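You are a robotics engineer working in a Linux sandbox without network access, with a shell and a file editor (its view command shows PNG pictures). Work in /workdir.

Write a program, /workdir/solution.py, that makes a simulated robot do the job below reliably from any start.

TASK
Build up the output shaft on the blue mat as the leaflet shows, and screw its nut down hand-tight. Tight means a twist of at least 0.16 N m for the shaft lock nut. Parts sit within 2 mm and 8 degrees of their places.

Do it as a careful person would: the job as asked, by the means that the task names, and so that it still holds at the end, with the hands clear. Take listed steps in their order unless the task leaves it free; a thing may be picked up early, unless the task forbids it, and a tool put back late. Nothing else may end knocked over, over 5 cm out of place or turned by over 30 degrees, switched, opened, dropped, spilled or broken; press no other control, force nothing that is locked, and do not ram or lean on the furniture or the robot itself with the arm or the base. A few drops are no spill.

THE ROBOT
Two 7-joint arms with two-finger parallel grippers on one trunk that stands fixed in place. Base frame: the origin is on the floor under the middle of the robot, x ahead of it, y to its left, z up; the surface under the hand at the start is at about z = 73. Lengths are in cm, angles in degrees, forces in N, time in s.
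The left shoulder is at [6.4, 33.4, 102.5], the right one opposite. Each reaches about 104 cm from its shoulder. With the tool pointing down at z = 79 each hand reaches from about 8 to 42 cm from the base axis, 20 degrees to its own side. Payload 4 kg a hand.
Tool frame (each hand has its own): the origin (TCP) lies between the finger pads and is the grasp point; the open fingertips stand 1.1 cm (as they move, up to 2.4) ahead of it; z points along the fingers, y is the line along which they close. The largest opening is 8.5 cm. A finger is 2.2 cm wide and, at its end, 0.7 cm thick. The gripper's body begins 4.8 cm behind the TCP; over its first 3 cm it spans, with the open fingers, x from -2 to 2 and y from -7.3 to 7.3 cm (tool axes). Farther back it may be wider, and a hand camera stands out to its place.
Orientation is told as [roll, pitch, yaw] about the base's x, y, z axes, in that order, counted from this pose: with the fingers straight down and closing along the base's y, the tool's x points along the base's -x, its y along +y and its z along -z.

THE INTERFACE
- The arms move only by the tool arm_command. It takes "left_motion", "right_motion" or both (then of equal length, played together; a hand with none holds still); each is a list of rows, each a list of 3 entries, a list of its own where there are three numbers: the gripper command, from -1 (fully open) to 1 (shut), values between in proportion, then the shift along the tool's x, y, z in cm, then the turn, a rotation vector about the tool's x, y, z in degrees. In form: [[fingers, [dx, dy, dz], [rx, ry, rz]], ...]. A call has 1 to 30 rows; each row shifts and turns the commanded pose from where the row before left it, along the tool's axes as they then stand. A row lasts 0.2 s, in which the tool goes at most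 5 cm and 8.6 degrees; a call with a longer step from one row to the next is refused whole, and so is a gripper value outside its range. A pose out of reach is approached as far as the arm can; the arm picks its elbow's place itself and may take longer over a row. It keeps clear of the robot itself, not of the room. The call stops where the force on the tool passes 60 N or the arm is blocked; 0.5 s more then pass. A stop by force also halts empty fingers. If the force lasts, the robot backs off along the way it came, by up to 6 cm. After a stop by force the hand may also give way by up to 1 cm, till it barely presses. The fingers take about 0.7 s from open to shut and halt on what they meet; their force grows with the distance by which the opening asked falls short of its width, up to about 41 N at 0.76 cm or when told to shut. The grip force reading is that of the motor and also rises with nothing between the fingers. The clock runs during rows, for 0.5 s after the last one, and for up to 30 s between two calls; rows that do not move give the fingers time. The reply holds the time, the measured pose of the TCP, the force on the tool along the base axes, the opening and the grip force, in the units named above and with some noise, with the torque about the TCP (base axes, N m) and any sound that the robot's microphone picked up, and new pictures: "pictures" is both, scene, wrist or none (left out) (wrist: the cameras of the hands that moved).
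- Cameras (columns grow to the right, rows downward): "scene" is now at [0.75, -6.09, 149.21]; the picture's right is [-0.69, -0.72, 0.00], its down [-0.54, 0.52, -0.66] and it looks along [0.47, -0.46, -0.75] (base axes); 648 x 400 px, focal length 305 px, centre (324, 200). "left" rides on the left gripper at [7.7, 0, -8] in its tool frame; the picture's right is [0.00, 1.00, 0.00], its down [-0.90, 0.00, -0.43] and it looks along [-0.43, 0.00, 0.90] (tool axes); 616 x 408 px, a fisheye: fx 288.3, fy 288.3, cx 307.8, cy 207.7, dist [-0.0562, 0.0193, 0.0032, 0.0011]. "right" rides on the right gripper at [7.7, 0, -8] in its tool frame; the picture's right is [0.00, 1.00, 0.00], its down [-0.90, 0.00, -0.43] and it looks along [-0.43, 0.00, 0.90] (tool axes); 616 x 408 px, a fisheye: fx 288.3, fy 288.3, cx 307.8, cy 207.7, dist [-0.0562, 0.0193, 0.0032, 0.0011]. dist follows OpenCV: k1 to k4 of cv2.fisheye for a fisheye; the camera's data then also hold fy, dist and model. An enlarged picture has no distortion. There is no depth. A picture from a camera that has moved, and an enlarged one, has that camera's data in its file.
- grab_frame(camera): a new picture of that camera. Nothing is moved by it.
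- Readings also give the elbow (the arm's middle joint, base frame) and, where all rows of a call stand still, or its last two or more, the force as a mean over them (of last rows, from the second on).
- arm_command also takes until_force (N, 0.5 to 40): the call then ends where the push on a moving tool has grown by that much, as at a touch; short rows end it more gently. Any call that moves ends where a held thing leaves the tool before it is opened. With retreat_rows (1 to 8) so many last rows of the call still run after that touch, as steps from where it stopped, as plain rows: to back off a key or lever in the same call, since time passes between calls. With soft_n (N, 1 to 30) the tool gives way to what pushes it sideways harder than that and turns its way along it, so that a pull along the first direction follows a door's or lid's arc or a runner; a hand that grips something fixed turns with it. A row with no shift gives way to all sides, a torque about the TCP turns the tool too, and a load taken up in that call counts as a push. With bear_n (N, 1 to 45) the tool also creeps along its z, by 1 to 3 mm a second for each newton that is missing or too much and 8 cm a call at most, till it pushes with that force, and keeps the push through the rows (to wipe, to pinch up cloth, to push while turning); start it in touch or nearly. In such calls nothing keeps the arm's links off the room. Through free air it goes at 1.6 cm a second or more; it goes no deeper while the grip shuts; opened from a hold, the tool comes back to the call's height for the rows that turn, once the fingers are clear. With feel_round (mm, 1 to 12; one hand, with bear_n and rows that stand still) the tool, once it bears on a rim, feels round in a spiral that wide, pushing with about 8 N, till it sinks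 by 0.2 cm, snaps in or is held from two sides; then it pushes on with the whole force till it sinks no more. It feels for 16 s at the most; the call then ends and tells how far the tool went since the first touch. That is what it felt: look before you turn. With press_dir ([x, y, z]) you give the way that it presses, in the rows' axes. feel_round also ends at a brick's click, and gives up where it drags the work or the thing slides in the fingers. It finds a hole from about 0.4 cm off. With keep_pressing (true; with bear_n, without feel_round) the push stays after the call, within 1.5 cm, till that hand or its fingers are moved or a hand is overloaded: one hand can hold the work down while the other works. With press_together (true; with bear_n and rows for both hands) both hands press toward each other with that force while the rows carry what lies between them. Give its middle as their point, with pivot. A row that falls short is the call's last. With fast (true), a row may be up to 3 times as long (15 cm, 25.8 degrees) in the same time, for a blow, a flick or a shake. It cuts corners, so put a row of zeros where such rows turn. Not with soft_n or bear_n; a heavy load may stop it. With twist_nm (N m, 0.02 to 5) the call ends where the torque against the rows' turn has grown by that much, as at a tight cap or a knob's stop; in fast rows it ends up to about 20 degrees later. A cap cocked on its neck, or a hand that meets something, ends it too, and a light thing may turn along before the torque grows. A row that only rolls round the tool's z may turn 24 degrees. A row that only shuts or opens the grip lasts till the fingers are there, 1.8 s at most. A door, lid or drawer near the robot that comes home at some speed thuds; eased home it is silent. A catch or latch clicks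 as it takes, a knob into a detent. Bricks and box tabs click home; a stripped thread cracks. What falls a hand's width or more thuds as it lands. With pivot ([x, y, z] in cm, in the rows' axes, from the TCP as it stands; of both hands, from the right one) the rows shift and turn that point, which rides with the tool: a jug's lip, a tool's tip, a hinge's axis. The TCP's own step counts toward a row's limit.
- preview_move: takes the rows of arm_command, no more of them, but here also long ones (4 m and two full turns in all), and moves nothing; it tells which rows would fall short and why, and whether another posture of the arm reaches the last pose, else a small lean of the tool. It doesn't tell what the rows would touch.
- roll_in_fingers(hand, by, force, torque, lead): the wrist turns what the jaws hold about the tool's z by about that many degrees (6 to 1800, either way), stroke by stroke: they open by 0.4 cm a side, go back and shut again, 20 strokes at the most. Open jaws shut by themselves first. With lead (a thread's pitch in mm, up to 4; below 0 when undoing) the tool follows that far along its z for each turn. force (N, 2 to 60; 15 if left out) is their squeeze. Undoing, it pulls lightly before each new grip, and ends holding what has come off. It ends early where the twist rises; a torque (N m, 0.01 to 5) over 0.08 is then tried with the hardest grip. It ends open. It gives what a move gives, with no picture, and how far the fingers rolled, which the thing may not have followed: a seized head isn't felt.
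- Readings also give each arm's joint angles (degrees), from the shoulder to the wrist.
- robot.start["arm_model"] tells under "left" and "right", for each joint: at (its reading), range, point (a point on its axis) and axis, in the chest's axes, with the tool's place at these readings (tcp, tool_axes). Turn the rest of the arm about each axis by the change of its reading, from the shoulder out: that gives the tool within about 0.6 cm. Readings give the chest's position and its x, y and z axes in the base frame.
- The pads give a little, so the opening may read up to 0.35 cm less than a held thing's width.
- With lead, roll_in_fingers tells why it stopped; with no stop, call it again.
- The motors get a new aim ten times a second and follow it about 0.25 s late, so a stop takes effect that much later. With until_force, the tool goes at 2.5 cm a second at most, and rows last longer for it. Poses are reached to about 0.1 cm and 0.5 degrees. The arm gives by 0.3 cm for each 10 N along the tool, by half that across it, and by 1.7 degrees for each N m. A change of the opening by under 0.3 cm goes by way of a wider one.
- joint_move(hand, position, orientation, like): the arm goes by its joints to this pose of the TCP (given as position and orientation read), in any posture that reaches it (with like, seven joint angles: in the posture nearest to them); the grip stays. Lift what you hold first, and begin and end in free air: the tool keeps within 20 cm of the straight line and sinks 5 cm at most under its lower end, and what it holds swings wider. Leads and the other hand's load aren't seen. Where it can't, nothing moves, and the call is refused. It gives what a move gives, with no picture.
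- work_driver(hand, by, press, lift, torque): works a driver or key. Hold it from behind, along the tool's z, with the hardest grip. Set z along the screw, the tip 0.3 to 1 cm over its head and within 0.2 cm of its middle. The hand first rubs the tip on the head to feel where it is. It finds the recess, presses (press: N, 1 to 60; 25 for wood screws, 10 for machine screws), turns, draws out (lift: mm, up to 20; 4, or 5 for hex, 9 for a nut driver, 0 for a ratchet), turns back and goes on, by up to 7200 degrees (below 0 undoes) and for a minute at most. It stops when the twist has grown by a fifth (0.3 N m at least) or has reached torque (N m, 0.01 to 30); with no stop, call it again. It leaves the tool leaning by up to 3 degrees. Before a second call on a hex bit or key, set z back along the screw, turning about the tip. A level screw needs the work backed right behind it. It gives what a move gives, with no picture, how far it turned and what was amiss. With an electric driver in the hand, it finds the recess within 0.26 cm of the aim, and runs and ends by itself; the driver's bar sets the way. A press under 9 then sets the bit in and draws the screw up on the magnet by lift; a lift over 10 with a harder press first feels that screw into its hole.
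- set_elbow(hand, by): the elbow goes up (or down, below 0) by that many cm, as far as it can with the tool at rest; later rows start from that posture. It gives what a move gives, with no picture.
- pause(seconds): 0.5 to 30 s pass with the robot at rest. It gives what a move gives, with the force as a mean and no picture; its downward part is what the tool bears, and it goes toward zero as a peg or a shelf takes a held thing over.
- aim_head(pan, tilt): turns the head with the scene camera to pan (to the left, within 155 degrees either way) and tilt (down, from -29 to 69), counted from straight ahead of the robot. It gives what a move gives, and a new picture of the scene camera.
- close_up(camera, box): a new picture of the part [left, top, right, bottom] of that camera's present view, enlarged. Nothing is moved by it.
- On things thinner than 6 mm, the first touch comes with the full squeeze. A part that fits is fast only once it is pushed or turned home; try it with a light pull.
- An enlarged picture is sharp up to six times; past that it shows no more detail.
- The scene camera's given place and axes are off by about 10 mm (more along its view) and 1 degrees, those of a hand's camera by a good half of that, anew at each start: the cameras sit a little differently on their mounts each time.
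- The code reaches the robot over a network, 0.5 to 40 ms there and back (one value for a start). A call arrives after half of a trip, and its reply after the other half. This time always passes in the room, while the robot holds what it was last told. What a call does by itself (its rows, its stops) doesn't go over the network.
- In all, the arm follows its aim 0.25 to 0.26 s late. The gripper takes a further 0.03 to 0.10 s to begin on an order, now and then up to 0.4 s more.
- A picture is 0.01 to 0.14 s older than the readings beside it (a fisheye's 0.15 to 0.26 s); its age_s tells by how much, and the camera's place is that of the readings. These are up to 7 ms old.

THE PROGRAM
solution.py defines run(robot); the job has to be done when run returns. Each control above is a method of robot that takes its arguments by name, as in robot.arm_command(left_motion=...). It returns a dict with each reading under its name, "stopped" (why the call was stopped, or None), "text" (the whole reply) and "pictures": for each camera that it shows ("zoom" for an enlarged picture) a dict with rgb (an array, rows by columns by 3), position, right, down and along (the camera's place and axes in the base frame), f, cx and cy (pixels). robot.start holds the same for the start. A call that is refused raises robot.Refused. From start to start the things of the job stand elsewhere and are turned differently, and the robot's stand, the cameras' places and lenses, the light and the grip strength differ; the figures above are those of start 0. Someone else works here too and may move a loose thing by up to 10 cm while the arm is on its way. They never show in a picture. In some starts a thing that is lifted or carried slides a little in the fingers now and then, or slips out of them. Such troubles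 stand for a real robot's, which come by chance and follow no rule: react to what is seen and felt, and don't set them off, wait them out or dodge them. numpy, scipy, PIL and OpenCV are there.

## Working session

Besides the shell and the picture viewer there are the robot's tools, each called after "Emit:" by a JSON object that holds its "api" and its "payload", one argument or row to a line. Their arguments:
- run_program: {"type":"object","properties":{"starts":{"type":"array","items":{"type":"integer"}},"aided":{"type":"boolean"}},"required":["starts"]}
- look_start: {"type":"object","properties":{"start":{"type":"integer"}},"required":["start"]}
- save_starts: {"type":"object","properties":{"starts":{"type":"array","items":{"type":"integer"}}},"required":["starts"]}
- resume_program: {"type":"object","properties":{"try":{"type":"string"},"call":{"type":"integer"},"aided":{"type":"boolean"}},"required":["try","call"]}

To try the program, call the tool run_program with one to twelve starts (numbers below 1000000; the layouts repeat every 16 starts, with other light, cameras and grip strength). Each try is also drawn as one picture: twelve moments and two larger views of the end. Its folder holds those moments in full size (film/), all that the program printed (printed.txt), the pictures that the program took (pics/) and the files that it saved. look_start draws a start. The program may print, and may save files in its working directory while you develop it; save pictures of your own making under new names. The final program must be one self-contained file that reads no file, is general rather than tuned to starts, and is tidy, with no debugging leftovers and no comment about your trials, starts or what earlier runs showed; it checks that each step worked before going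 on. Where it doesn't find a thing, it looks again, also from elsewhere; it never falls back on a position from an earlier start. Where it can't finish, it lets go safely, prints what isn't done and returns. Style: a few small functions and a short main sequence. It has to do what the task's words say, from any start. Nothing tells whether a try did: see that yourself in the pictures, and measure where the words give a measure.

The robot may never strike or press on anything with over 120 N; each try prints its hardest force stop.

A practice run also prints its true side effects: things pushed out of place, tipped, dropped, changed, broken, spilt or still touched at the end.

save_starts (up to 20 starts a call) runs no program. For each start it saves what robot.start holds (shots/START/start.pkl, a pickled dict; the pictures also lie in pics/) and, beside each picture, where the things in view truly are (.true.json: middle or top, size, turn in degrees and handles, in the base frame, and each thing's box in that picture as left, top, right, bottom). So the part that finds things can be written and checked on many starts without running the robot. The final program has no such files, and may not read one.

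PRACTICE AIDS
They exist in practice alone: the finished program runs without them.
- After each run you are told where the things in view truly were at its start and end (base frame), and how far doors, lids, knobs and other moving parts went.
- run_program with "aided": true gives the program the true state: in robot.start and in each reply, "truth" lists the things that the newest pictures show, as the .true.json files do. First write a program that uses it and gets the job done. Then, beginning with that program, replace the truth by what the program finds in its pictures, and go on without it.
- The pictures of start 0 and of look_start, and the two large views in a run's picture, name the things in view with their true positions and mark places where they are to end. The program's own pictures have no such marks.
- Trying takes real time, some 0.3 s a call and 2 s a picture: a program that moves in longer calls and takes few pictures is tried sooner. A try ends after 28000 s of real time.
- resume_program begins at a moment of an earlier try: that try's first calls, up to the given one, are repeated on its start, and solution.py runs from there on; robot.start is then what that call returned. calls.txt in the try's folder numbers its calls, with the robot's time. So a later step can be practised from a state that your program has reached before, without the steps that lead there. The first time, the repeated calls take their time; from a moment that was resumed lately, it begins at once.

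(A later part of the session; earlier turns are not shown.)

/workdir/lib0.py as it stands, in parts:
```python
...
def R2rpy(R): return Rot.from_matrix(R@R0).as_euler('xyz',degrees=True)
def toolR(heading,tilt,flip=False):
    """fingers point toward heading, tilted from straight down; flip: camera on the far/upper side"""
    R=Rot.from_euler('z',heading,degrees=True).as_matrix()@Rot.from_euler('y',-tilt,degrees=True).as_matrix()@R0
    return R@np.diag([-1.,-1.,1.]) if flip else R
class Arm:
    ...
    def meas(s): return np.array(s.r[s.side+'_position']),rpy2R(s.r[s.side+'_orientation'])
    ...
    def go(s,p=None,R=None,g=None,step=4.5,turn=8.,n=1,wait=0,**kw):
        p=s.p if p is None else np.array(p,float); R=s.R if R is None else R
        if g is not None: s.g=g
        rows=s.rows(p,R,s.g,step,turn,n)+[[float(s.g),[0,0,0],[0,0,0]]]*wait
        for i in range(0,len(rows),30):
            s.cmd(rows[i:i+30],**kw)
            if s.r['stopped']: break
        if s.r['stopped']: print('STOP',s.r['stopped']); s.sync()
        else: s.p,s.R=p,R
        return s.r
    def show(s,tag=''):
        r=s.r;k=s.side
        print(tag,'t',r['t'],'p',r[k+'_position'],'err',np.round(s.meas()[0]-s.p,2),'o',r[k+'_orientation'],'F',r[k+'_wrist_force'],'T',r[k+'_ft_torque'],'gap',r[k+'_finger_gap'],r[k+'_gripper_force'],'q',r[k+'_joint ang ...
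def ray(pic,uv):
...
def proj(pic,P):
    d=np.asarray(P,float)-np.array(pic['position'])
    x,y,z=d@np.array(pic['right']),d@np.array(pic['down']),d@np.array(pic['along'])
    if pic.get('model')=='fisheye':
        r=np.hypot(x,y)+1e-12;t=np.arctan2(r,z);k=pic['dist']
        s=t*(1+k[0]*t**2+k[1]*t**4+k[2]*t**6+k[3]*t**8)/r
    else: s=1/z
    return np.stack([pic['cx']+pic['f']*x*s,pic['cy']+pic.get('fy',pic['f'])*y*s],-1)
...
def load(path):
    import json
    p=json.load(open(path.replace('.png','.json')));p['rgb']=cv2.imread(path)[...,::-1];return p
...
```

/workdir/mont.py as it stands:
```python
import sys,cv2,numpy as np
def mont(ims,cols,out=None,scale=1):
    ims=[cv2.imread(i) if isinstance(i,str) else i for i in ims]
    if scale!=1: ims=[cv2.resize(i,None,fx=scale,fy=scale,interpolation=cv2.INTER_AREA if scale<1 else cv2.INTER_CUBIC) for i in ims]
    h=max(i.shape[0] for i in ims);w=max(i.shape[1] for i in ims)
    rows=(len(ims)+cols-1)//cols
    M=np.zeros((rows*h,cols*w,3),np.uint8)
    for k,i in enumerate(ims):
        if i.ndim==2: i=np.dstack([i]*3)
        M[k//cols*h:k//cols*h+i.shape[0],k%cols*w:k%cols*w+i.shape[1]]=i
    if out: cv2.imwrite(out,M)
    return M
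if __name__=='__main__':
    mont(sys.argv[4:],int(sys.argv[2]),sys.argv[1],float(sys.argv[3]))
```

View /workdir/v/a.png

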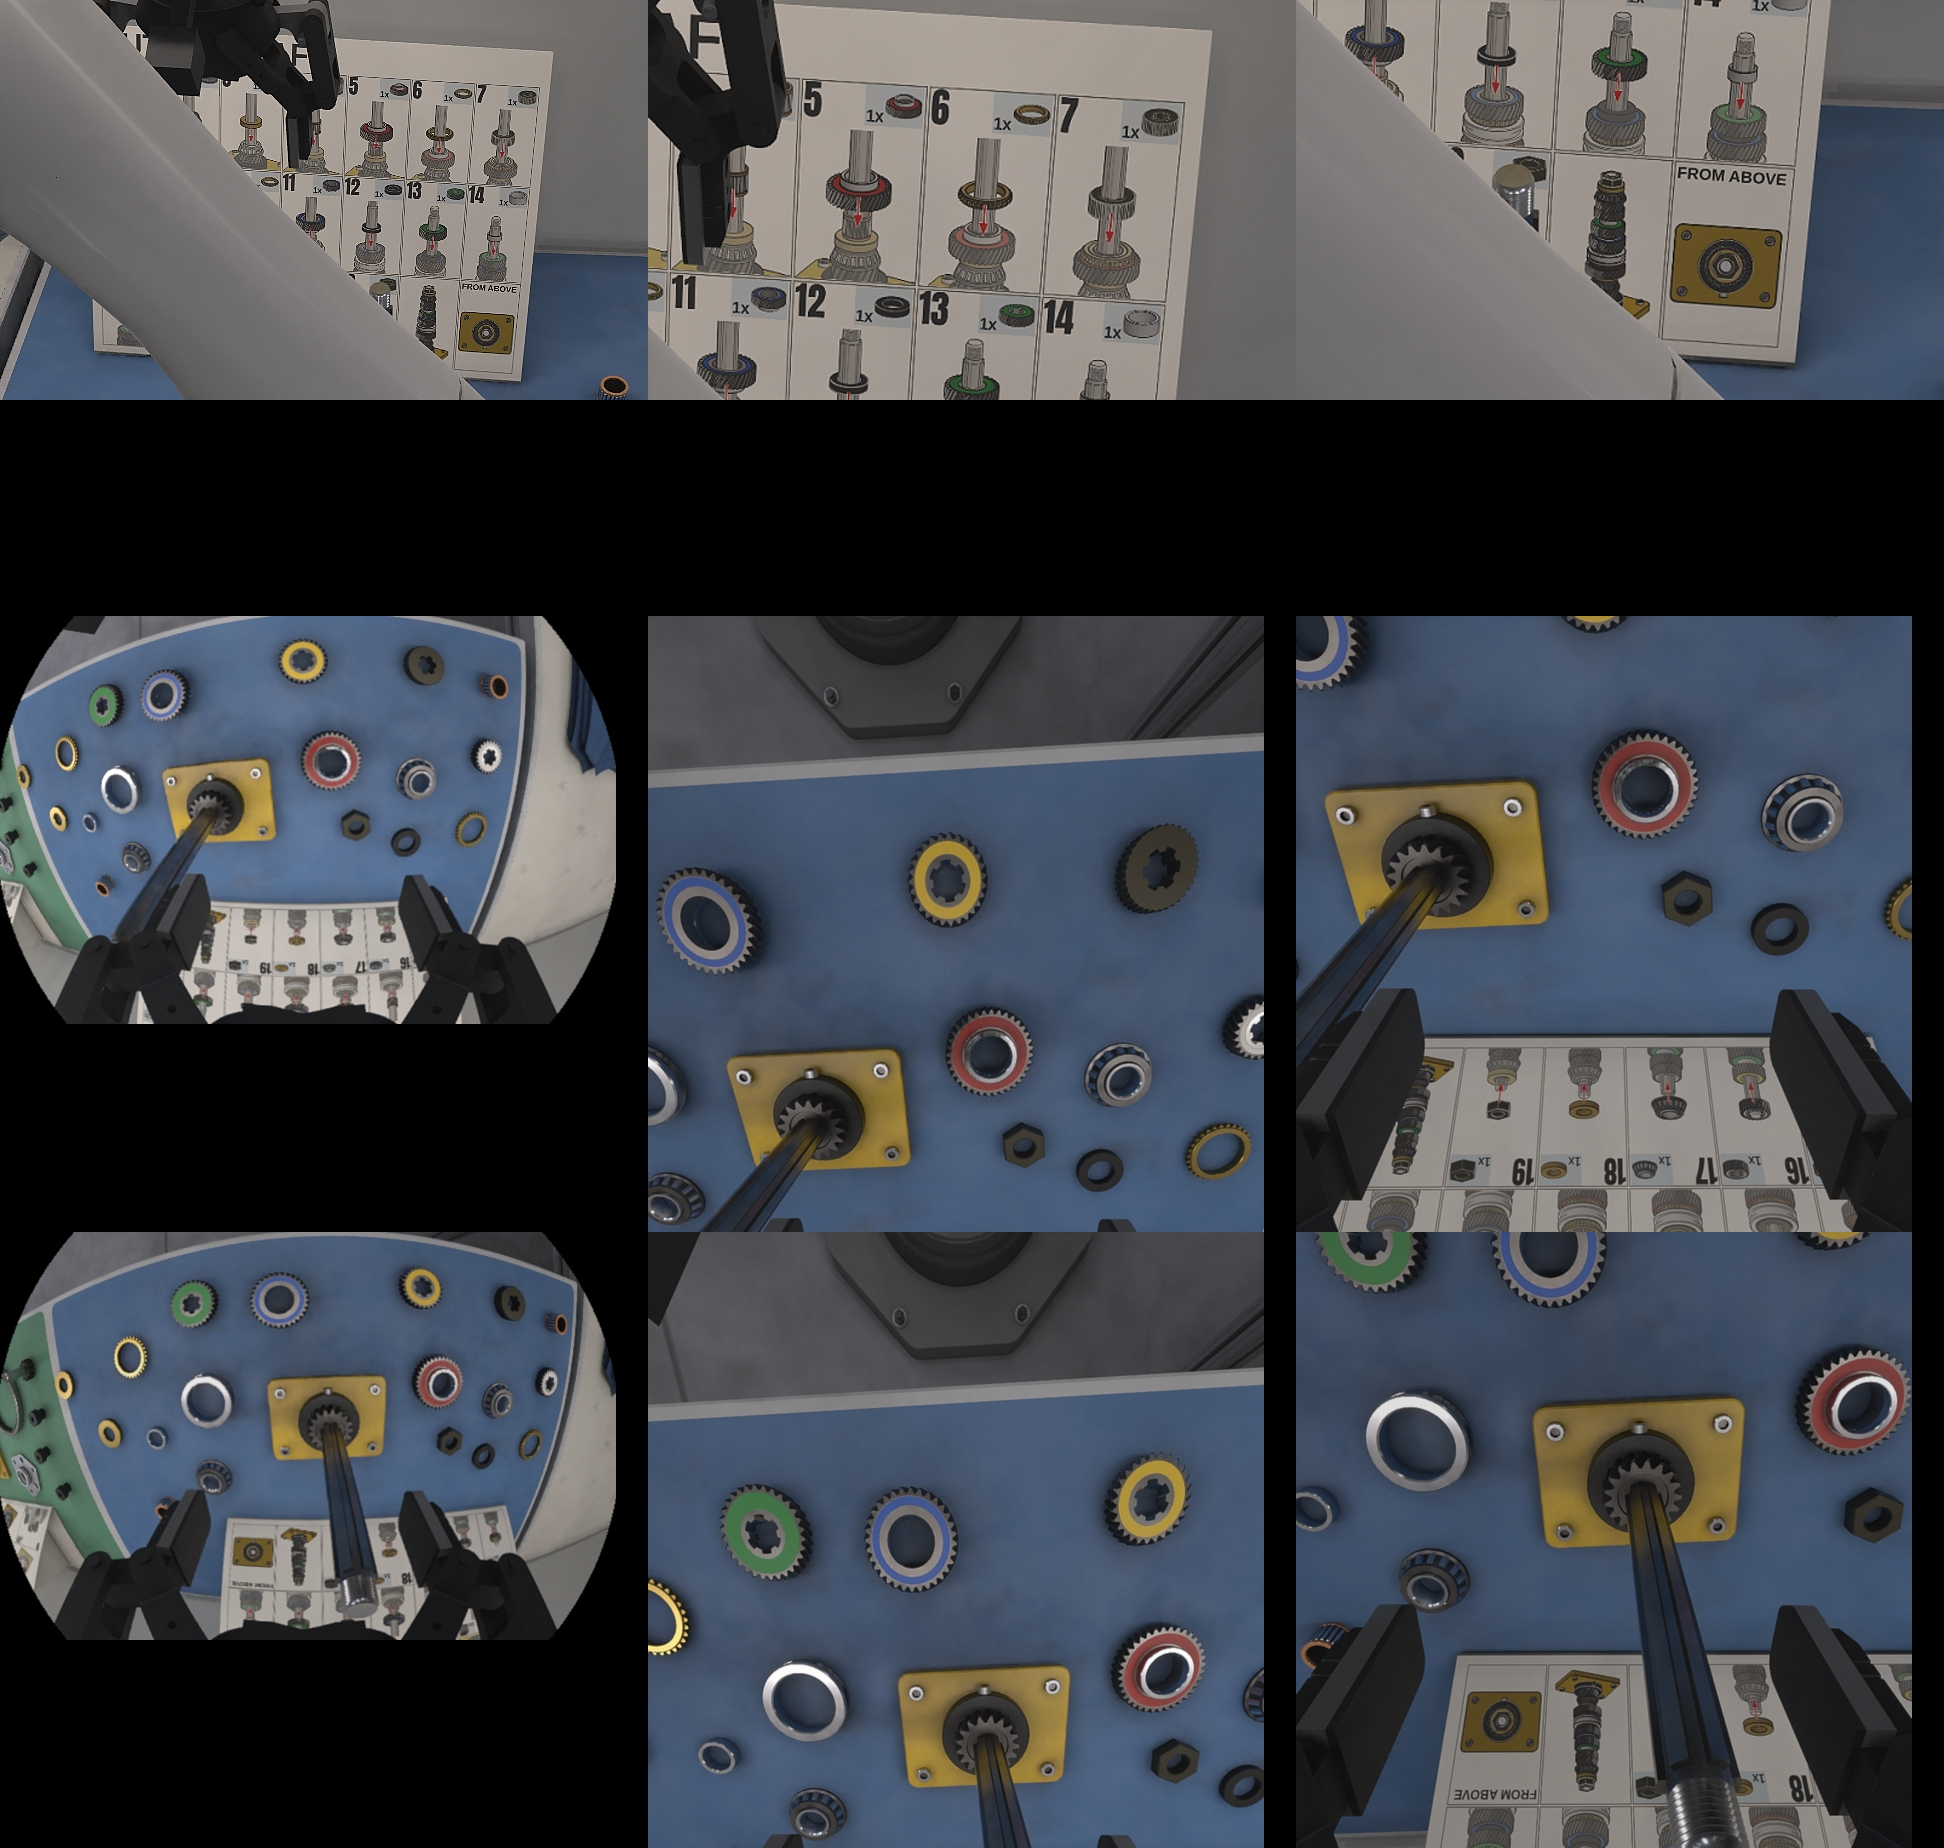

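```bash
cd /workdir; cat > kin.py <<'E'
class Kin:
    def __init__(s,start,side):
        m=start['arm_model'][side]
        C=np.array(start['chest axes']).T;c=np.array(start['chest position'])
        s.at=np.array(m['at']);s.lim=np.array(m['range'])
        s.pt=np.array(m['point'])@C.T+c;s.ax=np.array(m['axis'])@C.T
        s.ax/=np.linalg.norm(s.ax,axis=1,keepdims=True)
        s.tcp=C@np.array(m['tcp'])+c;s.Rt=C@np.array(m['tool_axes']).T
    def fk(s,q):
        Rs=Rot.from_rotvec(s.ax*np.radians(np.asarray(q)-s.at)[:,None]).as_matrix()
        R=np.eye(3);t=np.zeros(3);P=np.empty((7,3));A=np.empty((7,3))
        for i in range(7):
            P[i]=R@s.pt[i]+t;A[i]=R@s.ax[i]
            t=t+R@(s.pt[i]-Rs[i]@s.pt[i]);R=R@Rs[i]
        return R@s.tcp+t,R@s.Rt,P,A
    def ik(s,p,R,q,it=60,pull=0.15):
        q=np.array(q,float);mid=s.lim.mean(1);half=np.diff(s.lim)[:,0]/2
        for k in range(it):
            t,Rt,P,A=s.fk(q)
            e=np.r_[p-t,30*Rot.from_matrix(R@Rt.T).as_rotvec()]
            J=np.vstack([np.cross(A,t-P).T,30*A.T])
            Ji=J.T@np.linalg.inv(J@J.T+np.eye(6))
            z=-pull*((q-mid)/half)**7*(k<it-6)
            d=Ji@e+z-Ji@(J@z)
            d*=min(1,0.4/(np.abs(d).max()+1e-9))
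            q=np.clip(q+np.degrees(d),s.lim[:,0],s.lim[:,1])
        return q,np.linalg.norm(e)
E
python3 - <<'E'
exec(open('lib0.py').read());exec(open('kin.py').read())
np.set_printoptions(suppress=True,precision=1,linewidth=200)
for st,S,hs in ((0,(48.1,-50.7),range(-150,91,20)),(1,(68,-2),range(-90,111,20))):
  d=pickle.load(open(f'shots/{st}/start.pkl','rb'))
  K=Kin(d,'right');print(d['right_joint angles'],d['left_joint angles'],d['right_position'],d['left_position'])
  if st==0: print(K.fk([25.6, 51.6, 92.8, 104.0, -52.0, 83.4, -151.2])[0],K.fk([-48.9, 45.5, 71.0, 89.3, -43.8, 77.1, -103.4])[0])
  for h in hs:
    for q7 in (-120,120):
      q0=np.array(d['right_joint angles']);q0[6]=q7
      q,e=K.ik(np.r_[S,100],toolR(h,37),q0);q2,e2=K.ik(np.r_[S,78],toolR(h,37),q)
      if e<.1: print(st,h,q,K.fk(q)[2][3],q2,K.fk(q2)[2][3],round(e2,1))
for st in range(16):
  d=pickle.load(open(f'shots/{st}/start.pkl','rb'));print(st,d['right_position'],d['right_orientation'],d['right_joint angles'],d['left_position'],d['left_orientation'],d['left_joint angles'],d['head pan, tilt'],d['pictures']['right']['f'],d['pictures']['scene']['f'])
E
```

```text
[10.5, 13.9, 48.0, 86.2, -10.3, 84.4, -142.3] [48.1, 38.8, 3.4, 40.9, -2.2, 100.3, 134.1] [41.74, -50.42, 109.12] [45.12, -8.94, 109.9]
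[ 44.  -50.   93.1] [  8.3 -81.9  93.1]
0 -150 [ 14.1  49.   50.8  64.4  -4.  100.   61.3] [ 37.3 -25.9 129.7] [ 12.5  64.6  42.5  75.7 -11.2  75.7  54. ] [ 43.5 -25.4 120.1] 0.0
0 -130 [23.3 43.5 52.4 76.6  2.2 85.3 73. ] [ 33.2 -22.1 132.6] [20.3 61.3 43.8 87.3 -6.4 60.6 65.5] [ 41.1 -20.8 122.3] 0.0
0 -110 [29.9 35.4 49.8 89.4 11.3 70.  80.7] [ 27.8 -21.3 136.5] [ 24.8  56.2  41.1 100.    3.4  43.   71.7] [ 38.2 -18.8 125.5] 0.0
0 -90 [ 34.5  26.4  47.7 101.9  21.2  55.2  87.5] [ 22.2 -22.8 139.9] [ 28.1  52.1  40.5 112.9  15.4  23.7  75.5] [ 35.9 -17.9 128. ] 0.0
0 -70 [  42.    80.7  130.2  113.3  -69.6   85.1 -169.1] [ 38.   -6.3 108.8] [  46.6   76.    80.1  125.8  -91.2   37.4 -168.7] [ 34.9  -3.9 112. ] 0.0
0 -70 [ 35.8  17.1  46.  113.1  31.6  41.3  95.4] [ 16.8 -26.1 142.5] [ 31.5  51.5  46.3 125.3  30.9   1.1  76.7] [ 34.7 -16.3 128.3] 0.0
0 -50 [  52.6   55.9  114.1  122.2  -68.    56.8 -147.4] [ 28.5  -5.9 125.6] [  40.5   70.9   76.1  135.7 -121.7   43.5 -116.7] [ 37.   -7.8 115.6] 0.0
0 -50 [ 29.9   8.4  41.7 121.6  38.9  28.1 109.1] [ 12.1 -30.3 144. ] [ 33.7  57.5  59.7 135.5  40.7 -28.4  85.8] [ 36.3 -13.9 124.6] 0.0
0 -30 [  57.    22.4   97.3  126.8  -58.5   28.6 -130.5] [ 16.1 -19.7 141.1] [  26.8   64.5   69.4  141.2 -132.4   58.5  -76.7] [ 40.6 -16.6 120. ] 0.0
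0 -30 [ -3.4   3.5  15.7 125.5  21.8  15.8 149.6] [  8.7 -33.7 144.4] [ 17.7  52.3  51.6 140.9  35.  -45.9 122. ] [ 38.2 -23.5 127.8] 0.0
0 -10 [  13.9    4.8   49.4  125.6  -48.8   24.1 -115.2] [ 10.1 -32.8 144.3] [   1.    49.6   45.9  139.9 -130.9   56.7  -37.6] [ 38.4 -33.2 129.4] 0.0
0 -10 [-96.8  25.8 -85.6 122.7  52.5  24.6 147.5] [  2.8 -50.5 140.6] [  4.   52.1  51.1 139.9  51.3 -60.2 138.7] [ 39.5 -31.4 127.9] 0.0
0 10 [ -3.5  10.8  44.6 119.7 -58.   45.9 -83.9] [ 14.3 -34.2 143.7] [ -19.2   44.9   30.8  132.5 -112.2   52.2  -23.6] [ 34.1 -43.4 132. ] 0.0
0 10 [ -97.2   51.3 -100.2  116.9   59.7   44.5  165.8] [  0.7 -65.  129.3] [-83.3  66.9 -65.  130.1 125.4  29.3 119.6] [  9.6 -71.3 119.5] 0.0
0 30 [-15.2  18.6  40.3 110.1 -55.9  64.9 -66.9] [ 19.1 -37.3 142.2] [-28.   45.7  25.8 121.6 -88.4  53.6 -24.5] [ 32.5 -47.7 131.7] 0.0
0 50 [-24.8  25.5  31.7  98.2 -49.9  78.4 -55.9] [ 22.5 -41.3 140.3] [-32.4  48.2  21.4 108.9 -67.9  58.8 -26.9] [ 32.3 -50.4 130.3] 0.0
0 70 [-32.6  31.8  19.6  85.1 -41.1  88.2 -48.6] [ 24.6 -45.5 138.1] [-36.6  51.4  13.1  95.7 -48.9  64.3 -29.3] [ 32.2 -53.1 128.6] 0.0
0 90 [-37.3  38.2   6.8  72.  -30.2  97.  -42.8] [ 26.4 -49.2 135.5] [-39.3  55.6   3.   82.9 -31.   71.3 -30.5] [ 32.6 -55.4 126.2] 0.0
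0 90 [-30.4  38.8  19.7  72.3 -35.9 100.2 -37.9] [ 28.6 -46.9 135.1] [-33.9  55.9  12.5  83.2 -37.7  74.7 -25.4] [ 34.7 -52.9 125.9] 0.0
[-22.2, 13.8, -54.8, 77.4, 11.3, 94.3, 149.0] [30.5, 8.4, -7.0, 77.3, 1.0, 94.3, 142.6] [41.08, -20.65, 115.06] [36.02, 10.8, 115.54]
1 -50 [ 38.5  59.8 -15.6  29.6  50.3  94.9  86. ] [ 34.7 -10.8 123.8] [ 38.4  70.4 -10.7  47.   49.9  73.1  68. ] [ 37.4  -8.8 116.7] 0.0
1 -30 [ 29.6  49.3 -28.8  55.6  59.5  77.8  89. ] [ 33.9 -17.9 130.1] [ 31.7  63.3 -20.4  67.9  67.6  58.6  68.3] [ 38.2 -13.8 121.6] 0.0
1 -10 [ 19.   43.6 -38.1  71.1  64.5  63.   99. ] [ 33.4 -24.3 133.2] [ 25.   58.6 -23.9  82.4  82.5  44.5  71.4] [ 38.7 -18.4 124.6] 0.0
1 10 [  70.9   56.2   84.9   82.8  -70.6   55.4 -155.1] [ 18.7  -0.  125.4] [  63.6   65.4   56.9   93.2  -95.1   28.  -131. ] [ 23.8   1.1 119.5] 0.0
1 10 [  6.6  41.8 -47.6  79.8  65.8  50.1 116. ] [ 33.6 -30.5 134.2] [ 17.8  55.7 -24.6  91.   96.7  29.5  77.2] [ 39.1 -23.  126.4] 0.0
1 30 [  47.3   35.    37.    84.3  -45.7   35.6 -141.5] [ 23.1 -15.5 136.7] [ 14.4  53.4 -17.7  93.6 -70.4  -8.9 -97.4] [ 38.8 -25.2 127.7] 0.0
1 30 [ -8.5  49.7 -68.3  81.8  70.4  49.  138. ] [ 37.2 -38.6 130.1] [  1.3  60.5 -41.7  92.9 104.9  25.7 100. ] [ 42.4 -32.9 123.6] 0.0
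1 50 [  12.9   35.1   -9.4   78.5  -21.8   36.3 -134.9] [ 29.6 -28.1 137. ] [   6.9   55.4  -19.7   89.   -36.9    7.9 -108.5] [ 40.3 -29.4 126.6] 0.0
1 50 [-14.9  69.6 -97.9  77.1  81.6  66.1 163.3] [ 43.6 -44.3 117.8] [-14.1  75.8 -67.9  88.   93.   35.  149.6] [ 45.2 -43.8 113.4] 0.0
1 70 [  -3.7   45.6  -36.7   66.6   -3.9   49.5 -126.2] [ 35.7 -35.6 132.2] [  -2.5   62.1  -31.4   77.9  -10.7   24.9 -109.6] [ 43.  -35.3 122.5] 0.0
1 90 [  -4.8   57.4  -50.1   47.9    6.7   70.6 -113.3] [ 41.  -36.7 125.5] [  -5.9   71.4  -43.6   61.     5.8   47.4 -102.2] [ 45.5 -37.8 116.3] 0.0
1 110 [  7.7  70.4 -53.   10.5  12.6 102.7 -95.1] [ 45.2 -28.5 117.1] [ -0.1  80.2 -48.5  36.4  11.3  74.2 -86.8] [ 47.4 -33.9 110.1] 0.0
0 [41.74, -50.42, 109.12] [0.0, -0.1, 0.1] [10.5, 13.9, 48.0, 86.2, -10.3, 84.4, -142.3] [45.12, -8.94, 109.9] [0.0, 0.0, 0.0] [48.1, 38.8, 3.4, 40.9, -2.2, 100.3, 134.1] [-43.8, 48.9] 288.3 305.4
1 [41.08, -20.65, 115.06] [0.1, -0.1, 0.0] [-22.2, 13.8, -54.8, 77.4, 11.3, 94.3, 149.0] [36.02, 10.8, 115.54] [0.0, 0.0, 0.0] [30.5, 8.4, -7.0, 77.3, 1.0, 94.3, 142.6] [3.7, 49.6] 288.3 293.4
2 [42.69, -45.91, 113.43] [0.0, 0.0, 0.0] [27.2, 14.8, 63.2, 80.4, -13.2, 92.7, -145.4] [45.86, -2.85, 117.19] [0.0, -0.1, -0.1] [42.4, 35.2, 1.6, 33.7, -0.9, 111.0, 138.7] [-50.8, 51.2] 288.3 309.7
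3 [37.62, -54.94, 112.07] [0.0, 0.0, 0.0] [-15.2, 9.7, 24.4, 82.7, -4.0, 88.4, -140.6] [54.27, -2.5, 109.05] [0.0, 0.0, 0.0] [35.9, 44.3, -1.2, 32.1, 0.8, 103.6, 143.5] [-55.6, 48.8] 288.3 247.9
4 [35.94, -40.76, 118.32] [0.0, 0.0, 0.0] [-12.0, -0.3, 2.8, 81.7, 0.0, 98.6, -165.2] [37.58, -1.83, 111.93] [0.0, 0.0, 0.0] [48.6, 21.7, 1.6, 65.9, -0.6, 92.4, 132.8] [-44.5, 49.4] 288.3 286.5
5 [38.94, -49.2, 110.23] [0.0, 0.0, 0.0] [-2.3, 7.3, 28.2, 89.0, -3.5, 84.6, -149.4] [54.1, -5.16, 107.47] [0.0, 0.0, 0.0] [36.2, 47.5, -8.5, 29.2, 6.4, 103.5, 139.5] [-38.5, 51.3] 288.3 279.5
6 [45.43, -29.85, 109.43] [0.0, -0.1, -0.1] [-44.7, 30.4, -82.0, 83.3, 30.1, 91.7, 145.0] [44.99, 9.54, 108.6] [0.0, 0.0, 0.0] [16.2, 21.4, -22.6, 74.3, 8.1, 85.8, 142.0] [0.9, 49.4] 288.3 259.7
7 [41.03, -20.77, 109.82] [0.0, 0.0, 0.0] [-31.5, 19.1, -69.7, 86.7, 17.9, 86.6, 141.7] [43.4, 15.2, 108.01] [0.0, 0.0, 0.0] [-0.4, 17.5, -35.6, 82.9, 10.1, 82.9, 144.8] [-6.4, 50.0] 288.3 243.6
8 [41.19, -20.43, 116.26] [0.0, 0.0, 0.0] [-17.4, 13.0, -48.7, 74.9, 9.8, 96.4, 150.5] [43.69, 14.35, 111.11] [0.0, 0.0, 0.0] [1.5, 17.9, -35.6, 76.5, 10.4, 88.8, 144.1] [-15.9, 56.4] 288.3 300.9
9 [40.66, -21.53, 111.38] [0.0, -0.1, 0.0] [-37.4, 24.9, -84.2, 85.0, 24.9, 92.0, 134.7] [44.71, 10.69, 112.78] [0.0, 0.0, 0.0] [15.3, 20.0, -22.6, 68.5, 7.6, 92.8, 143.7] [-5.3, 48.8] 288.3 248.3
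10 [41.14, -20.56, 112.46] [0.1, -0.1, 0.0] [-28.8, 17.4, -66.1, 81.9, 15.9, 90.7, 143.9] [36.72, 8.16, 116.06] [0.0, 0.0, 0.0] [31.2, 11.7, -10.0, 72.5, 2.0, 96.0, 139.2] [5.3, 49.1] 288.3 315.5
11 [41.06, -47.32, 113.04] [0.0, -0.1, 0.1] [21.4, 11.2, 55.5, 82.8, -9.3, 90.7, -146.5] [45.26, -8.08, 105.3] [0.0, 0.0, 0.0] [45.7, 37.2, -1.1, 52.4, 0.6, 90.4, 133.4] [-46.0, 52.7] 288.3 249.3
12 [36.52, -40.24, 116.71] [0.0, 0.0, 0.0] [-10.4, 0.0, 3.2, 84.3, 0.0, 95.7, -166.4] [45.97, -1.09, 114.8] [-0.1, -0.1, 0.0] [41.6, 31.3, 3.0, 45.2, -1.6, 103.4, 140.6] [-51.9, 40.7] 288.3 276.0
13 [37.87, -38.97, 117.12] [0.0, 0.0, 0.1] [3.7, 1.2, 15.1, 82.4, -0.3, 96.4, -168.6] [37.35, -4.51, 112.35] [-0.1, 0.0, 0.1] [51.9, 24.5, 3.4, 60.8, -1.4, 94.6, 131.1] [-51.2, 55.9] 288.3 290.2
14 [37.41, -56.8, 110.55] [0.0, 0.0, 0.0] [-19.8, 11.0, 22.2, 83.7, -4.2, 86.0, -138.1] [45.4, -7.33, 105.32] [0.0, 0.0, 0.0] [44.3, 36.5, -2.7, 53.8, 1.6, 89.8, 133.5] [-58.5, 55.0] 288.3 245.3
15 [40.32, -49.68, 108.64] [0.0, 0.0, 0.0] [13.9, 11.7, 50.2, 89.6, -9.0, 82.9, -143.2] [54.28, -2.67, 111.03] [0.0, 0.0, 0.1] [38.4, 45.9, 9.4, 25.0, -7.2, 109.2, 145.8] [-42.1, 56.1] 288.3 322.6
```

```bash
cd /workdir; python3 - <<'E'
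s=open('lib0.py').read()
s=s.replace("""        else: s.p,s.R=p,R
""","""        else:
            s.p,s.R=p,R
            if np.linalg.norm(s.meas()[0]-p)>1.0: print('SHORT',s.r['text'][-400:]); raise RuntimeError('short')
""")
s+='''
def zoom_at(robot,cam,pic,P,half):
    u,v=proj(pic,P);h,w=pic['rgb'].shape[:2]
    return robot.close_up(camera=cam,box=[float(max(0,u-half)),float(max(0,v-half)),float(min(w,u+half)),float(min(h,v+half))])['pictures']['zoom']
def hv(h): return np.array([np.cos(np.radians(h)),np.sin(np.radians(h)),0.])
UP=np.array([0,0,1.])
'''
open('lib0.py','w').write(s)
E
cat > body.py <<'E'
def run(robot):
    A=Arm(robot,'right');L=Arm(robot,'left');S=np.array([48.1,-50.7,0])
    L.go([45,-20,108],toolR(-90,64.5));L.show()
    A.go([47,-50,101],toolR(0,0));A.show()
    pic=robot.grab_frame(camera='left')['pictures']['left']
    zoom_at(robot,'left',pic,[44,-50,108],100)
    A.go(g=1-2*4/8.5,wait=4);A.show()
    zoom_at(robot,'left',pic,[47,-50,101],50)
    zoom_at(robot,'left',pic,[48,-50,93],34)
    zoom_at(robot,'left',pic,[40,-50,109],50)
    for gap in (8.5,6,5,4,3,2.7,0):
        A.go(g=1-2*gap/8.5,wait=4);A.show(str(gap))
    L.go([45,-5,112],toolR(-90,30));L.show()
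    A.go([47,-50,105],toolR(0,0),g=-1);A.show()
    A.go(S+UP*100,toolR(20,37),pictures='both');A.show()
    pic=A.r['pictures']['right']
    zoom_at(robot,'right',pic,S+UP*94,51)
    A.go(S+UP*100-hv(20)*6,toolR(20,37));A.show()
    A.go(S+UP*92-hv(20)*6,toolR(20,37),pictures='wrist');A.show()
    pic=A.r['pictures']['right']
    zoom_at(robot,'right',pic,S+UP*93.5,51)
    A.go(S+UP*84-hv(20)*6,toolR(20,37),pictures='wrist');A.show()
    pic=A.r['pictures']['right']
    zoom_at(robot,'right',pic,S+UP*76,51)
E
cat lib0.py body.py > solution.py
```

```text
(no output)
```

Emit:
{"api": "run_program", "payload": {
  "starts": [0],
  "aided": true
}}

```text
start 0: the program crashed; ended at 21 s after 16 calls; force stops 0; side effects: none; picture: runs/004_start0/film.png
truly, at the start (base frame, cm): shaft bearing cone middle [61.8, -34.3, 73.8], turned 142.0 degrees; bronze thrust ring middle [28.0, -70.6, 73.4], turned -176.0 degrees; needle cage middle [60.3, -19.9, 74.1], turned 5.0 degrees; red-marked gear middle [53.6, -39.2, 74.1], turned 154.0 degrees; brass synchro ring middle [25.9, -59.8, 73.4], turned -11.0 degrees; dark synchro hub middle [53.4, -25.3, 73.8], turned 172.0 degrees; grooved shift sleeve middle [36.8, -57.5, 73.8], turned 128.0 degrees; needle cage middle [40.4, -74.4, 74.1], turned -164.0 degrees; brass synchro ring middle [72.4, -32.8, 73.4], turned -133.0 degrees; blue-marked gear middle [36.1, -44.7, 74.1], turned 10.0 degrees; wide black distance ring middle [66.8, -40.1, 73.4], turned 47.0 degrees; green-marked gear middle [29.2, -50.3, 73.7], turned -45.0 degrees; bright distance collar middle [34.3, -65.8, 73.5], turned 123.0 degrees; yellow-marked gear middle [44.9, -33.7, 73.7], turned -40.0 degrees; white-marked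 gear middle [65.9, -25.8, 73.7], turned 36.0 degrees; shaft bearing cone middle [42.9, -65.4, 73.8], turned 77.0 degrees
truly, at the end (base frame, cm): shaft bearing cone middle [61.8, -34.3, 73.8], turned 142.0 degrees; bronze thrust ring middle [28.0, -70.6, 73.4], turned -176.0 degrees; needle cage middle [60.3, -19.9, 74.1], turned 5.0 degrees; red-marked gear middle [53.6, -39.2, 74.1], turned 154.0 degrees; brass synchro ring middle [25.9, -59.8, 73.4], turned -11.0 degrees; dark synchro hub middle [53.4, -25.3, 73.8], turned 172.0 degrees; grooved shift sleeve middle [36.8, -57.5, 73.8], turned 128.0 degrees; needle cage middle [40.4, -74.4, 74.1], turned -164.0 degrees; brass synchro ring middle [72.4, -32.8, 73.4], turned -133.0 degrees; blue-marked gear middle [36.1, -44.7, 74.1], turned 10.0 degrees; wide black distance ring middle [66.8, -40.1, 73.4], turned 47.0 degrees; green-marked gear middle [29.2, -50.3, 73.7], turned -45.0 degrees; bright distance collar middle [34.3, -65.8, 73.5], turned 123.0 degrees; yellow-marked gear middle [44.9, -33.7, 73.7], turned -40.0 degrees; white-marked gear middle [65.9, -25.8, 73.7], turned 36.0 degrees; shaft bearing cone middle [42.9, -65.4, 73.8], turned 77.0 degrees
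3.8, 45.3, 89.7, -17.2, 73.8, -140.4]
 t 7.1 p [46.9, -49.99, 100.94] err [-0.1   0.01 -0.06] o [0.0, 0.1, 0.1] F [0.4, -0.2, 0.2] T [-0.01, 0.01, 0.0] gap 4.0 0.1 q [8.1, 23.7, 45.3, 89.7, -17.2, 73.9, -140.4]
8.5 t 9.1 p [46.9, -49.99, 100.94] err [-0.1   0.01 -0.06] o [0.0, 0.1, 0.1] F [0.2, -0.4, -0.6] T [0.02, -0.03, -0.01] gap 8.51 0.0 q [8.1, 23.7, 45.3, 89.7, -17.2, 73.9, -140.4]
6 t 11.0 p [46.9, -49.99, 100.94] err [-0.1   0.01 -0.06] o [0.0, 0.1, 0.1] F [-0.3, -0.3, -1.1] T [0.0, -0.02, -0.02] gap 6.03 0.0 q [8.1, 23.7, 45.3, 89.7, -17.2, 73.9, -140.4]
5 t 12.7 p [46.9, -49.99, 100.94] err [-0.1   0.01 -0.06] o [0.0, 0.1, 0.1] F [0.7, 0.5, 0.4] T [-0.01, 0.01, -0.04] gap 5.04 0.1 q [8.1, 23.7, 45.3, 89.7, -17.2, 73.9, -140.4]
4 t 14.4 p [46.9, -49.99, 100.94] err [-0.1   0.01 -0.06] o [0.0, 0.1, 0.1] F [-0.6, 0.0, -0.3] T [0.02, 0.0, 0.02] gap 4.02 0.1 q [8.1, 23.7, 45.3, 89.7, -17.2, 73.9, -140.4]
3 t 16.1 p [46.9, -49.99, 100.94] err [-0.1   0.01 -0.06] o [0.0, 0.1, 0.1] F [0.8, 0.2, 0.3] T [-0.01, -0.02, 0.0] gap 3.02 0.0 q [8.1, 23.7, 45.3, 89.7, -17.2, 73.9, -140.4]
2.7 t 17.6 p [46.9, -49.99, 100.94] err [-0.1   0.01 -0.06] o [0.0, 0.1, 0.1] F [0.4, -0.2, 0.4] T [0.03, 0.04, 0.05] gap 2.7 0.1 q [8.1, 23.7, 45.3, 89.7, -17.2, 73.9, -140.4]
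0 t 19.5 p [46.9, -49.99, 100.94] err [-0.1   0.01 -0.06] o [0.0, 0.1, 0.1] F [-0.6, 0.1, -0.3] T [0.03, 0.01, -0.01] gap 0.01 30.7 q [8.1, 23.7, 45.3, 89.7, -17.2, 73.9, -140.4]
SHORT orce: [0.6, 0.5, 0.0]
right_ft_torque: [-0.01, 0.0, 0.02]
right_finger_gap: 0.01
right_gripper_force: 30.3
right_joint angles: [8.1, 23.7, 45.3, 89.7, -17.2, 73.9, -140.4]
right_elbow: [23.27, -31.17, 140.85]
left joints allow a turn about the tool's z of: [0.0, -350.0]
chest position: [0.0, -0.0, 102.46]
chest axes: [[1.0, 0.0, 0.0], [0.0, 1.0, 0.0], [0.0, 0.0, 1.0]]
head pan, tilt: [-43.8, 48.9]
Traceback (most recent call last):
  File "solution.py", line 87, in run
    L.go([45,-5,112],toolR(-90,30));L.show()
    ~~~~^^^^^^^^^^^^^^^^^^^^^^^^^^^
  File "solution.py", line 35, in go
    if np.linalg.norm(s.meas()[0]-p)>1.0: print('SHORT',s.r['text'][-400:]); raise RuntimeError('short')
                                                                             ^^^^^^^^^^^^^^^^^^^^^^^^^^^
RuntimeError: short
```

```bash
cd /workdir; head -32 runs/004_start0/printed.txt | cut -c1-250| grep -v '^[0-9.]* t'; P=runs/004_start0/pics; python3 mont.py v/a.png 3 1 $P/00[1-9]*.png
```

```text
SHORT orce: [0.6, 0.5, 0.0]
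right_ft_torque: [-0.01, 0.0, 0.02]
right_finger_gap: 0.01
right_gripper_force: 30.3
right_joint angles: [8.1, 23.7, 45.3, 89.7, -17.2, 73.9, -140.4]
right_elbow: [23.27, -31.17, 140.85]
left joints allow a turn about the tool's z of: [0.0, -350.0]
chest position: [0.0, -0.0, 102.46]
chest axes: [[1.0, 0.0, 0.0], [0.0, 1.0, 0.0], [0.0, 0.0, 1.0]]
head pan, tilt: [-43.8, 48.9]
Traceback (most recent call last):
  File "solution.py", line 87, in run
    L.go([45,-5,112],toolR(-90,30));L.show()
    ~~~~^^^^^^^^^^^^^^^^^^^^^^^^^^^
  File "solution.py", line 35, in go
    if np.linalg.norm(s.meas()[0]-p)>1.0: print('SHORT',s.r['text'][-400:]); raise RuntimeError('short')
                                                                             ^^^^^^^^^^^^^^^^^^^^^^^^^^^
RuntimeError: short
```

View /workdir/v/a.png

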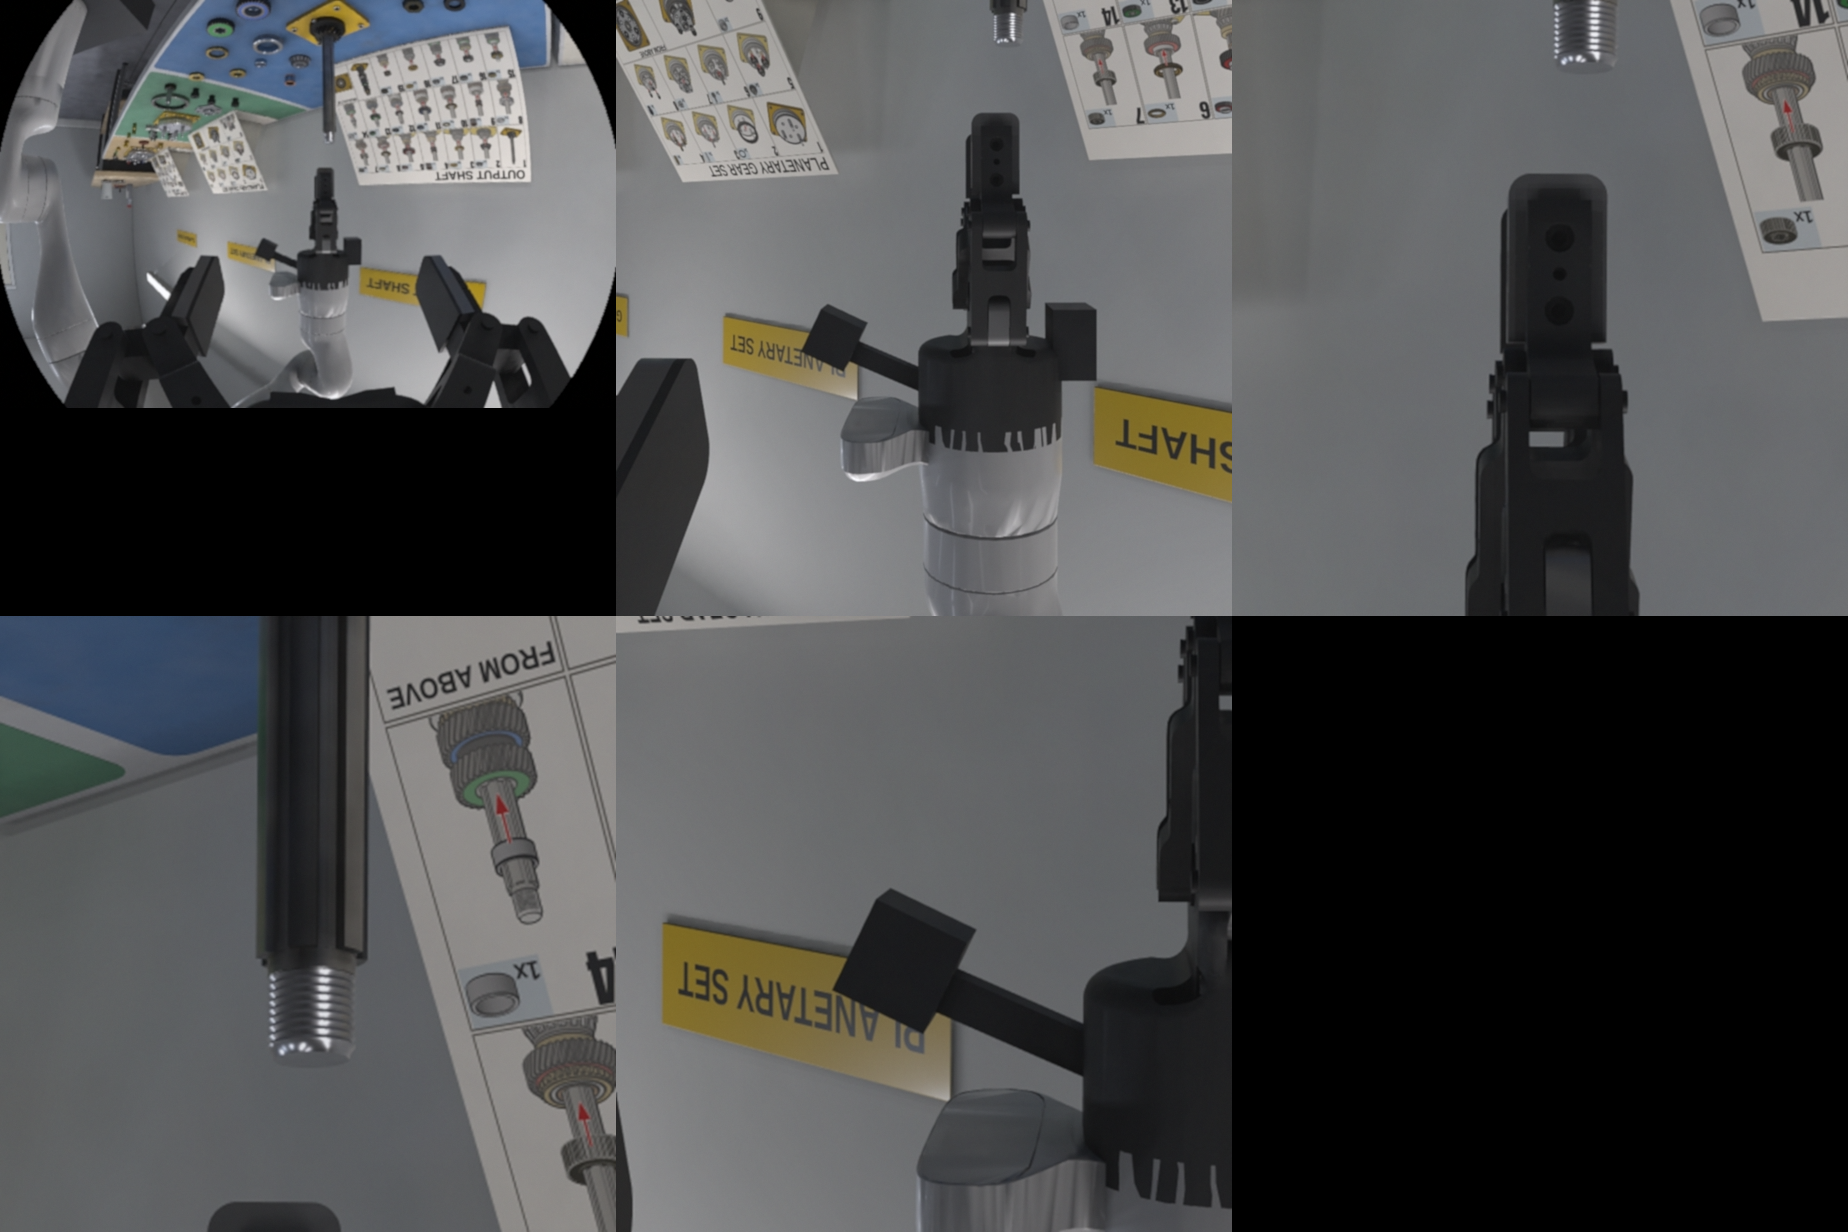

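```bash
cd /workdir; python3 - <<'E'
from lib0 import *
np.set_printoptions(suppress=True,precision=2,linewidth=200)
import glob
f=sorted(glob.glob('runs/004_start0/pics/00[1-9]*.png'));print(f)
def ony(pic,uv,y):
    d=ray(pic,uv);p=np.array(pic['position']);return p+d*(y-p[1])/d[1]
T=np.array([46.9,-50,100.94])
a=load(f[1])
def tool(P): d=P-T; return np.array([-d[0],d[1],-d[2]])
for n,uv,y in (('tipL',(972,113),-45.5),('tipR',(1019,113),-45.5),('box',(1096,310),-48.5),('box',(1096,303),-51),('box',(1096,380),-48.5),('box',(1047,303),-50),('base',(920,345),-50),('base',(1062,345),-50),('wr',(1062,440),-50),('vis',(842,440),-50),('vis',(842,475),-50),('vis',(865,398),-50)): print(n,tool(ony(a,(uv[0]-616,uv[1]),y)))
a=load(f[4])
for n,uv,y in (('cam',(890,890),-51),('cam',(975,930),-51),('cam',(835,988),-49),('cam',(922,1032),-49),('cam',(878,898),-49),('cam',(968,940),-49)): print(n,tool(ony(a,(uv[0]-616,uv[1]-616),y)))
a=load(f[2])
for n,uv,y in (('tip',(1508,174),-48),('tip',(1607,174),-48),('padend',(1607,342),-48),('kn',(1467,580),-50),('kn',(1640,590),-47)): print(n,tool(ony(a,(uv[0]-1232,uv[1]),y)))
a=load(f[3])
for n,uv in (('sp',(256,955)),('sp',(367,955)),('th',(268,1000)),('th',(354,1000)),('top',(312,1056)),('step',(262,965))): print(n,ony(a,(uv[0],uv[1]-616),-50.7))
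E
```

```text
['runs/004_start0/pics/004_left.png', 'runs/004_start0/pics/005_zoom.png', 'runs/004_start0/pics/007_zoom.png', 'runs/004_start0/pics/008_zoom.png', 'runs/004_start0/pics/009_zoom.png']
tipL [0.78 4.5  1.6 ]
tipR [-1.4  4.5  1.6]
box [-5.54  1.5  -7.89]
box [-6.03 -1.   -7.79]
box [ -5.54   1.5  -11.41]
box [-3.27  0.   -7.69]
base [ 3.36  0.   -9.86]
base [-4.05  0.   -9.88]
wr [ -4.04   0.   -14.83]
vis [  7.44   0.   -14.81]
vis [  7.44   0.   -16.63]
vis [  6.24   0.   -12.62]
cam [ 8.23 -1.   -7.65]
cam [ 6.11 -1.   -8.65]
cam [ 9.24  1.   -9.78]
cam [  7.17   1.   -10.83]
cam [ 8.22  1.   -7.64]
cam [ 6.08  1.   -8.64]
tip [0.63 2.   2.99]
tip [-1.61  2.    2.99]
padend [-1.61  2.   -0.82]
kn [ 1.55  0.   -6.34]
kn [-2.23  3.   -6.36]
sp [ 47.26 -50.7   93.03]
sp [ 49.25 -50.7   93.03]
th [ 47.47 -50.7   93.84]
th [ 49.02 -50.7   93.85]
top [ 48.26 -50.7   94.85]
step [ 47.36 -50.7   93.21]
```

```bash
cd /workdir; cat >> kin.py <<'E'
    def solve(s,p,R,near=None):
        az=np.degrees(np.arctan2(*(p-s.pt[1])[1::-1]));best=None
        for q7 in (-110,110):
          for sw in (-1,1):
            q0=np.array([0,35,0,85,0,50,q7],float)
            q0[0]=s.seed_q1(az);q0[2]=0
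            q,e=s.ik(p,R,s.seed(az,sw*20,q7))
            m=np.min(np.minimum(q-s.lim[:,0],s.lim[:,1]-q))
            sc=min(m,25)+0.3*min(s.fk(q)[2][3][2]-125,0)-(0 if near is None else 0.02*np.abs(q-near).max())
            if e<.1 and (best is None or sc>best[0]): best=(sc,q)
        return None if best is None else best[1]
    def seed_q1(s,az): return az*np.sign(s.ax[0][2])
    def seed(s,az,sw,q7): return np.array([s.seed_q1(az)+sw,35,sw,85,0,50,q7],float)
E
cat >> lib0.py <<'E'
CAM=np.array([7.7,0,-8.]);LOOK=np.array([-0.43,0,0.9])/np.hypot(.43,.9)
def jump(A,K,p,R):
    q=K.solve(np.array(p,float),R,np.array(A.r[A.side+'_joint angles']))
    if q is None: print('no ik',p);return False
    try: A.r=A.robot.joint_move(hand=A.side,position=[float(x) for x in p],orientation=R2rpy(R).tolist(),like=q.tolist())
    except A.robot.Refused as e: print('refused',e);return False
    A.p,A.R=np.array(p,float),R
    print('   q want',q.round(),A.r['stopped']);return True
def lookpose(C,h,t,d):
    R=toolR(h,t);return np.array(C)-R@(CAM+LOOK*d),R
E
cat > body.py <<'E'
def run(robot):
    A=Arm(robot,'right');K=Kin(robot.start,'right');S=np.array([48.1,-50.7,0]);H=-44
    L=Arm(robot,'left');L.go([35,15,112])
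    C=S+hv(H)*18+UP*84
    for h,t,d in ((10,0,32),(40,0,32),(80,10,36),(10,25,40),(-10,35,48),(30,35,48),(-80,30,45),(-110,20,38),(-130,0,32),(-90,-10,32),(-170,-15,32),(130,-15,32)):
        p,R=lookpose(C,h,t,d)
        p[2]=max(p[2],104)
        if not jump(A,K,p,R): continue
        A.show();A.r=robot.pause(seconds=0.5);A.show()
        pic=robot.grab_frame(camera='right')['pictures']['right']
        zoom_at(robot,'right',pic,C,110)
E
cat lib0.py kin.py body.py > solution.py; sed -i 's/^def zoom_at/def zoom_at/' solution.py
```

```text
(no output)
```

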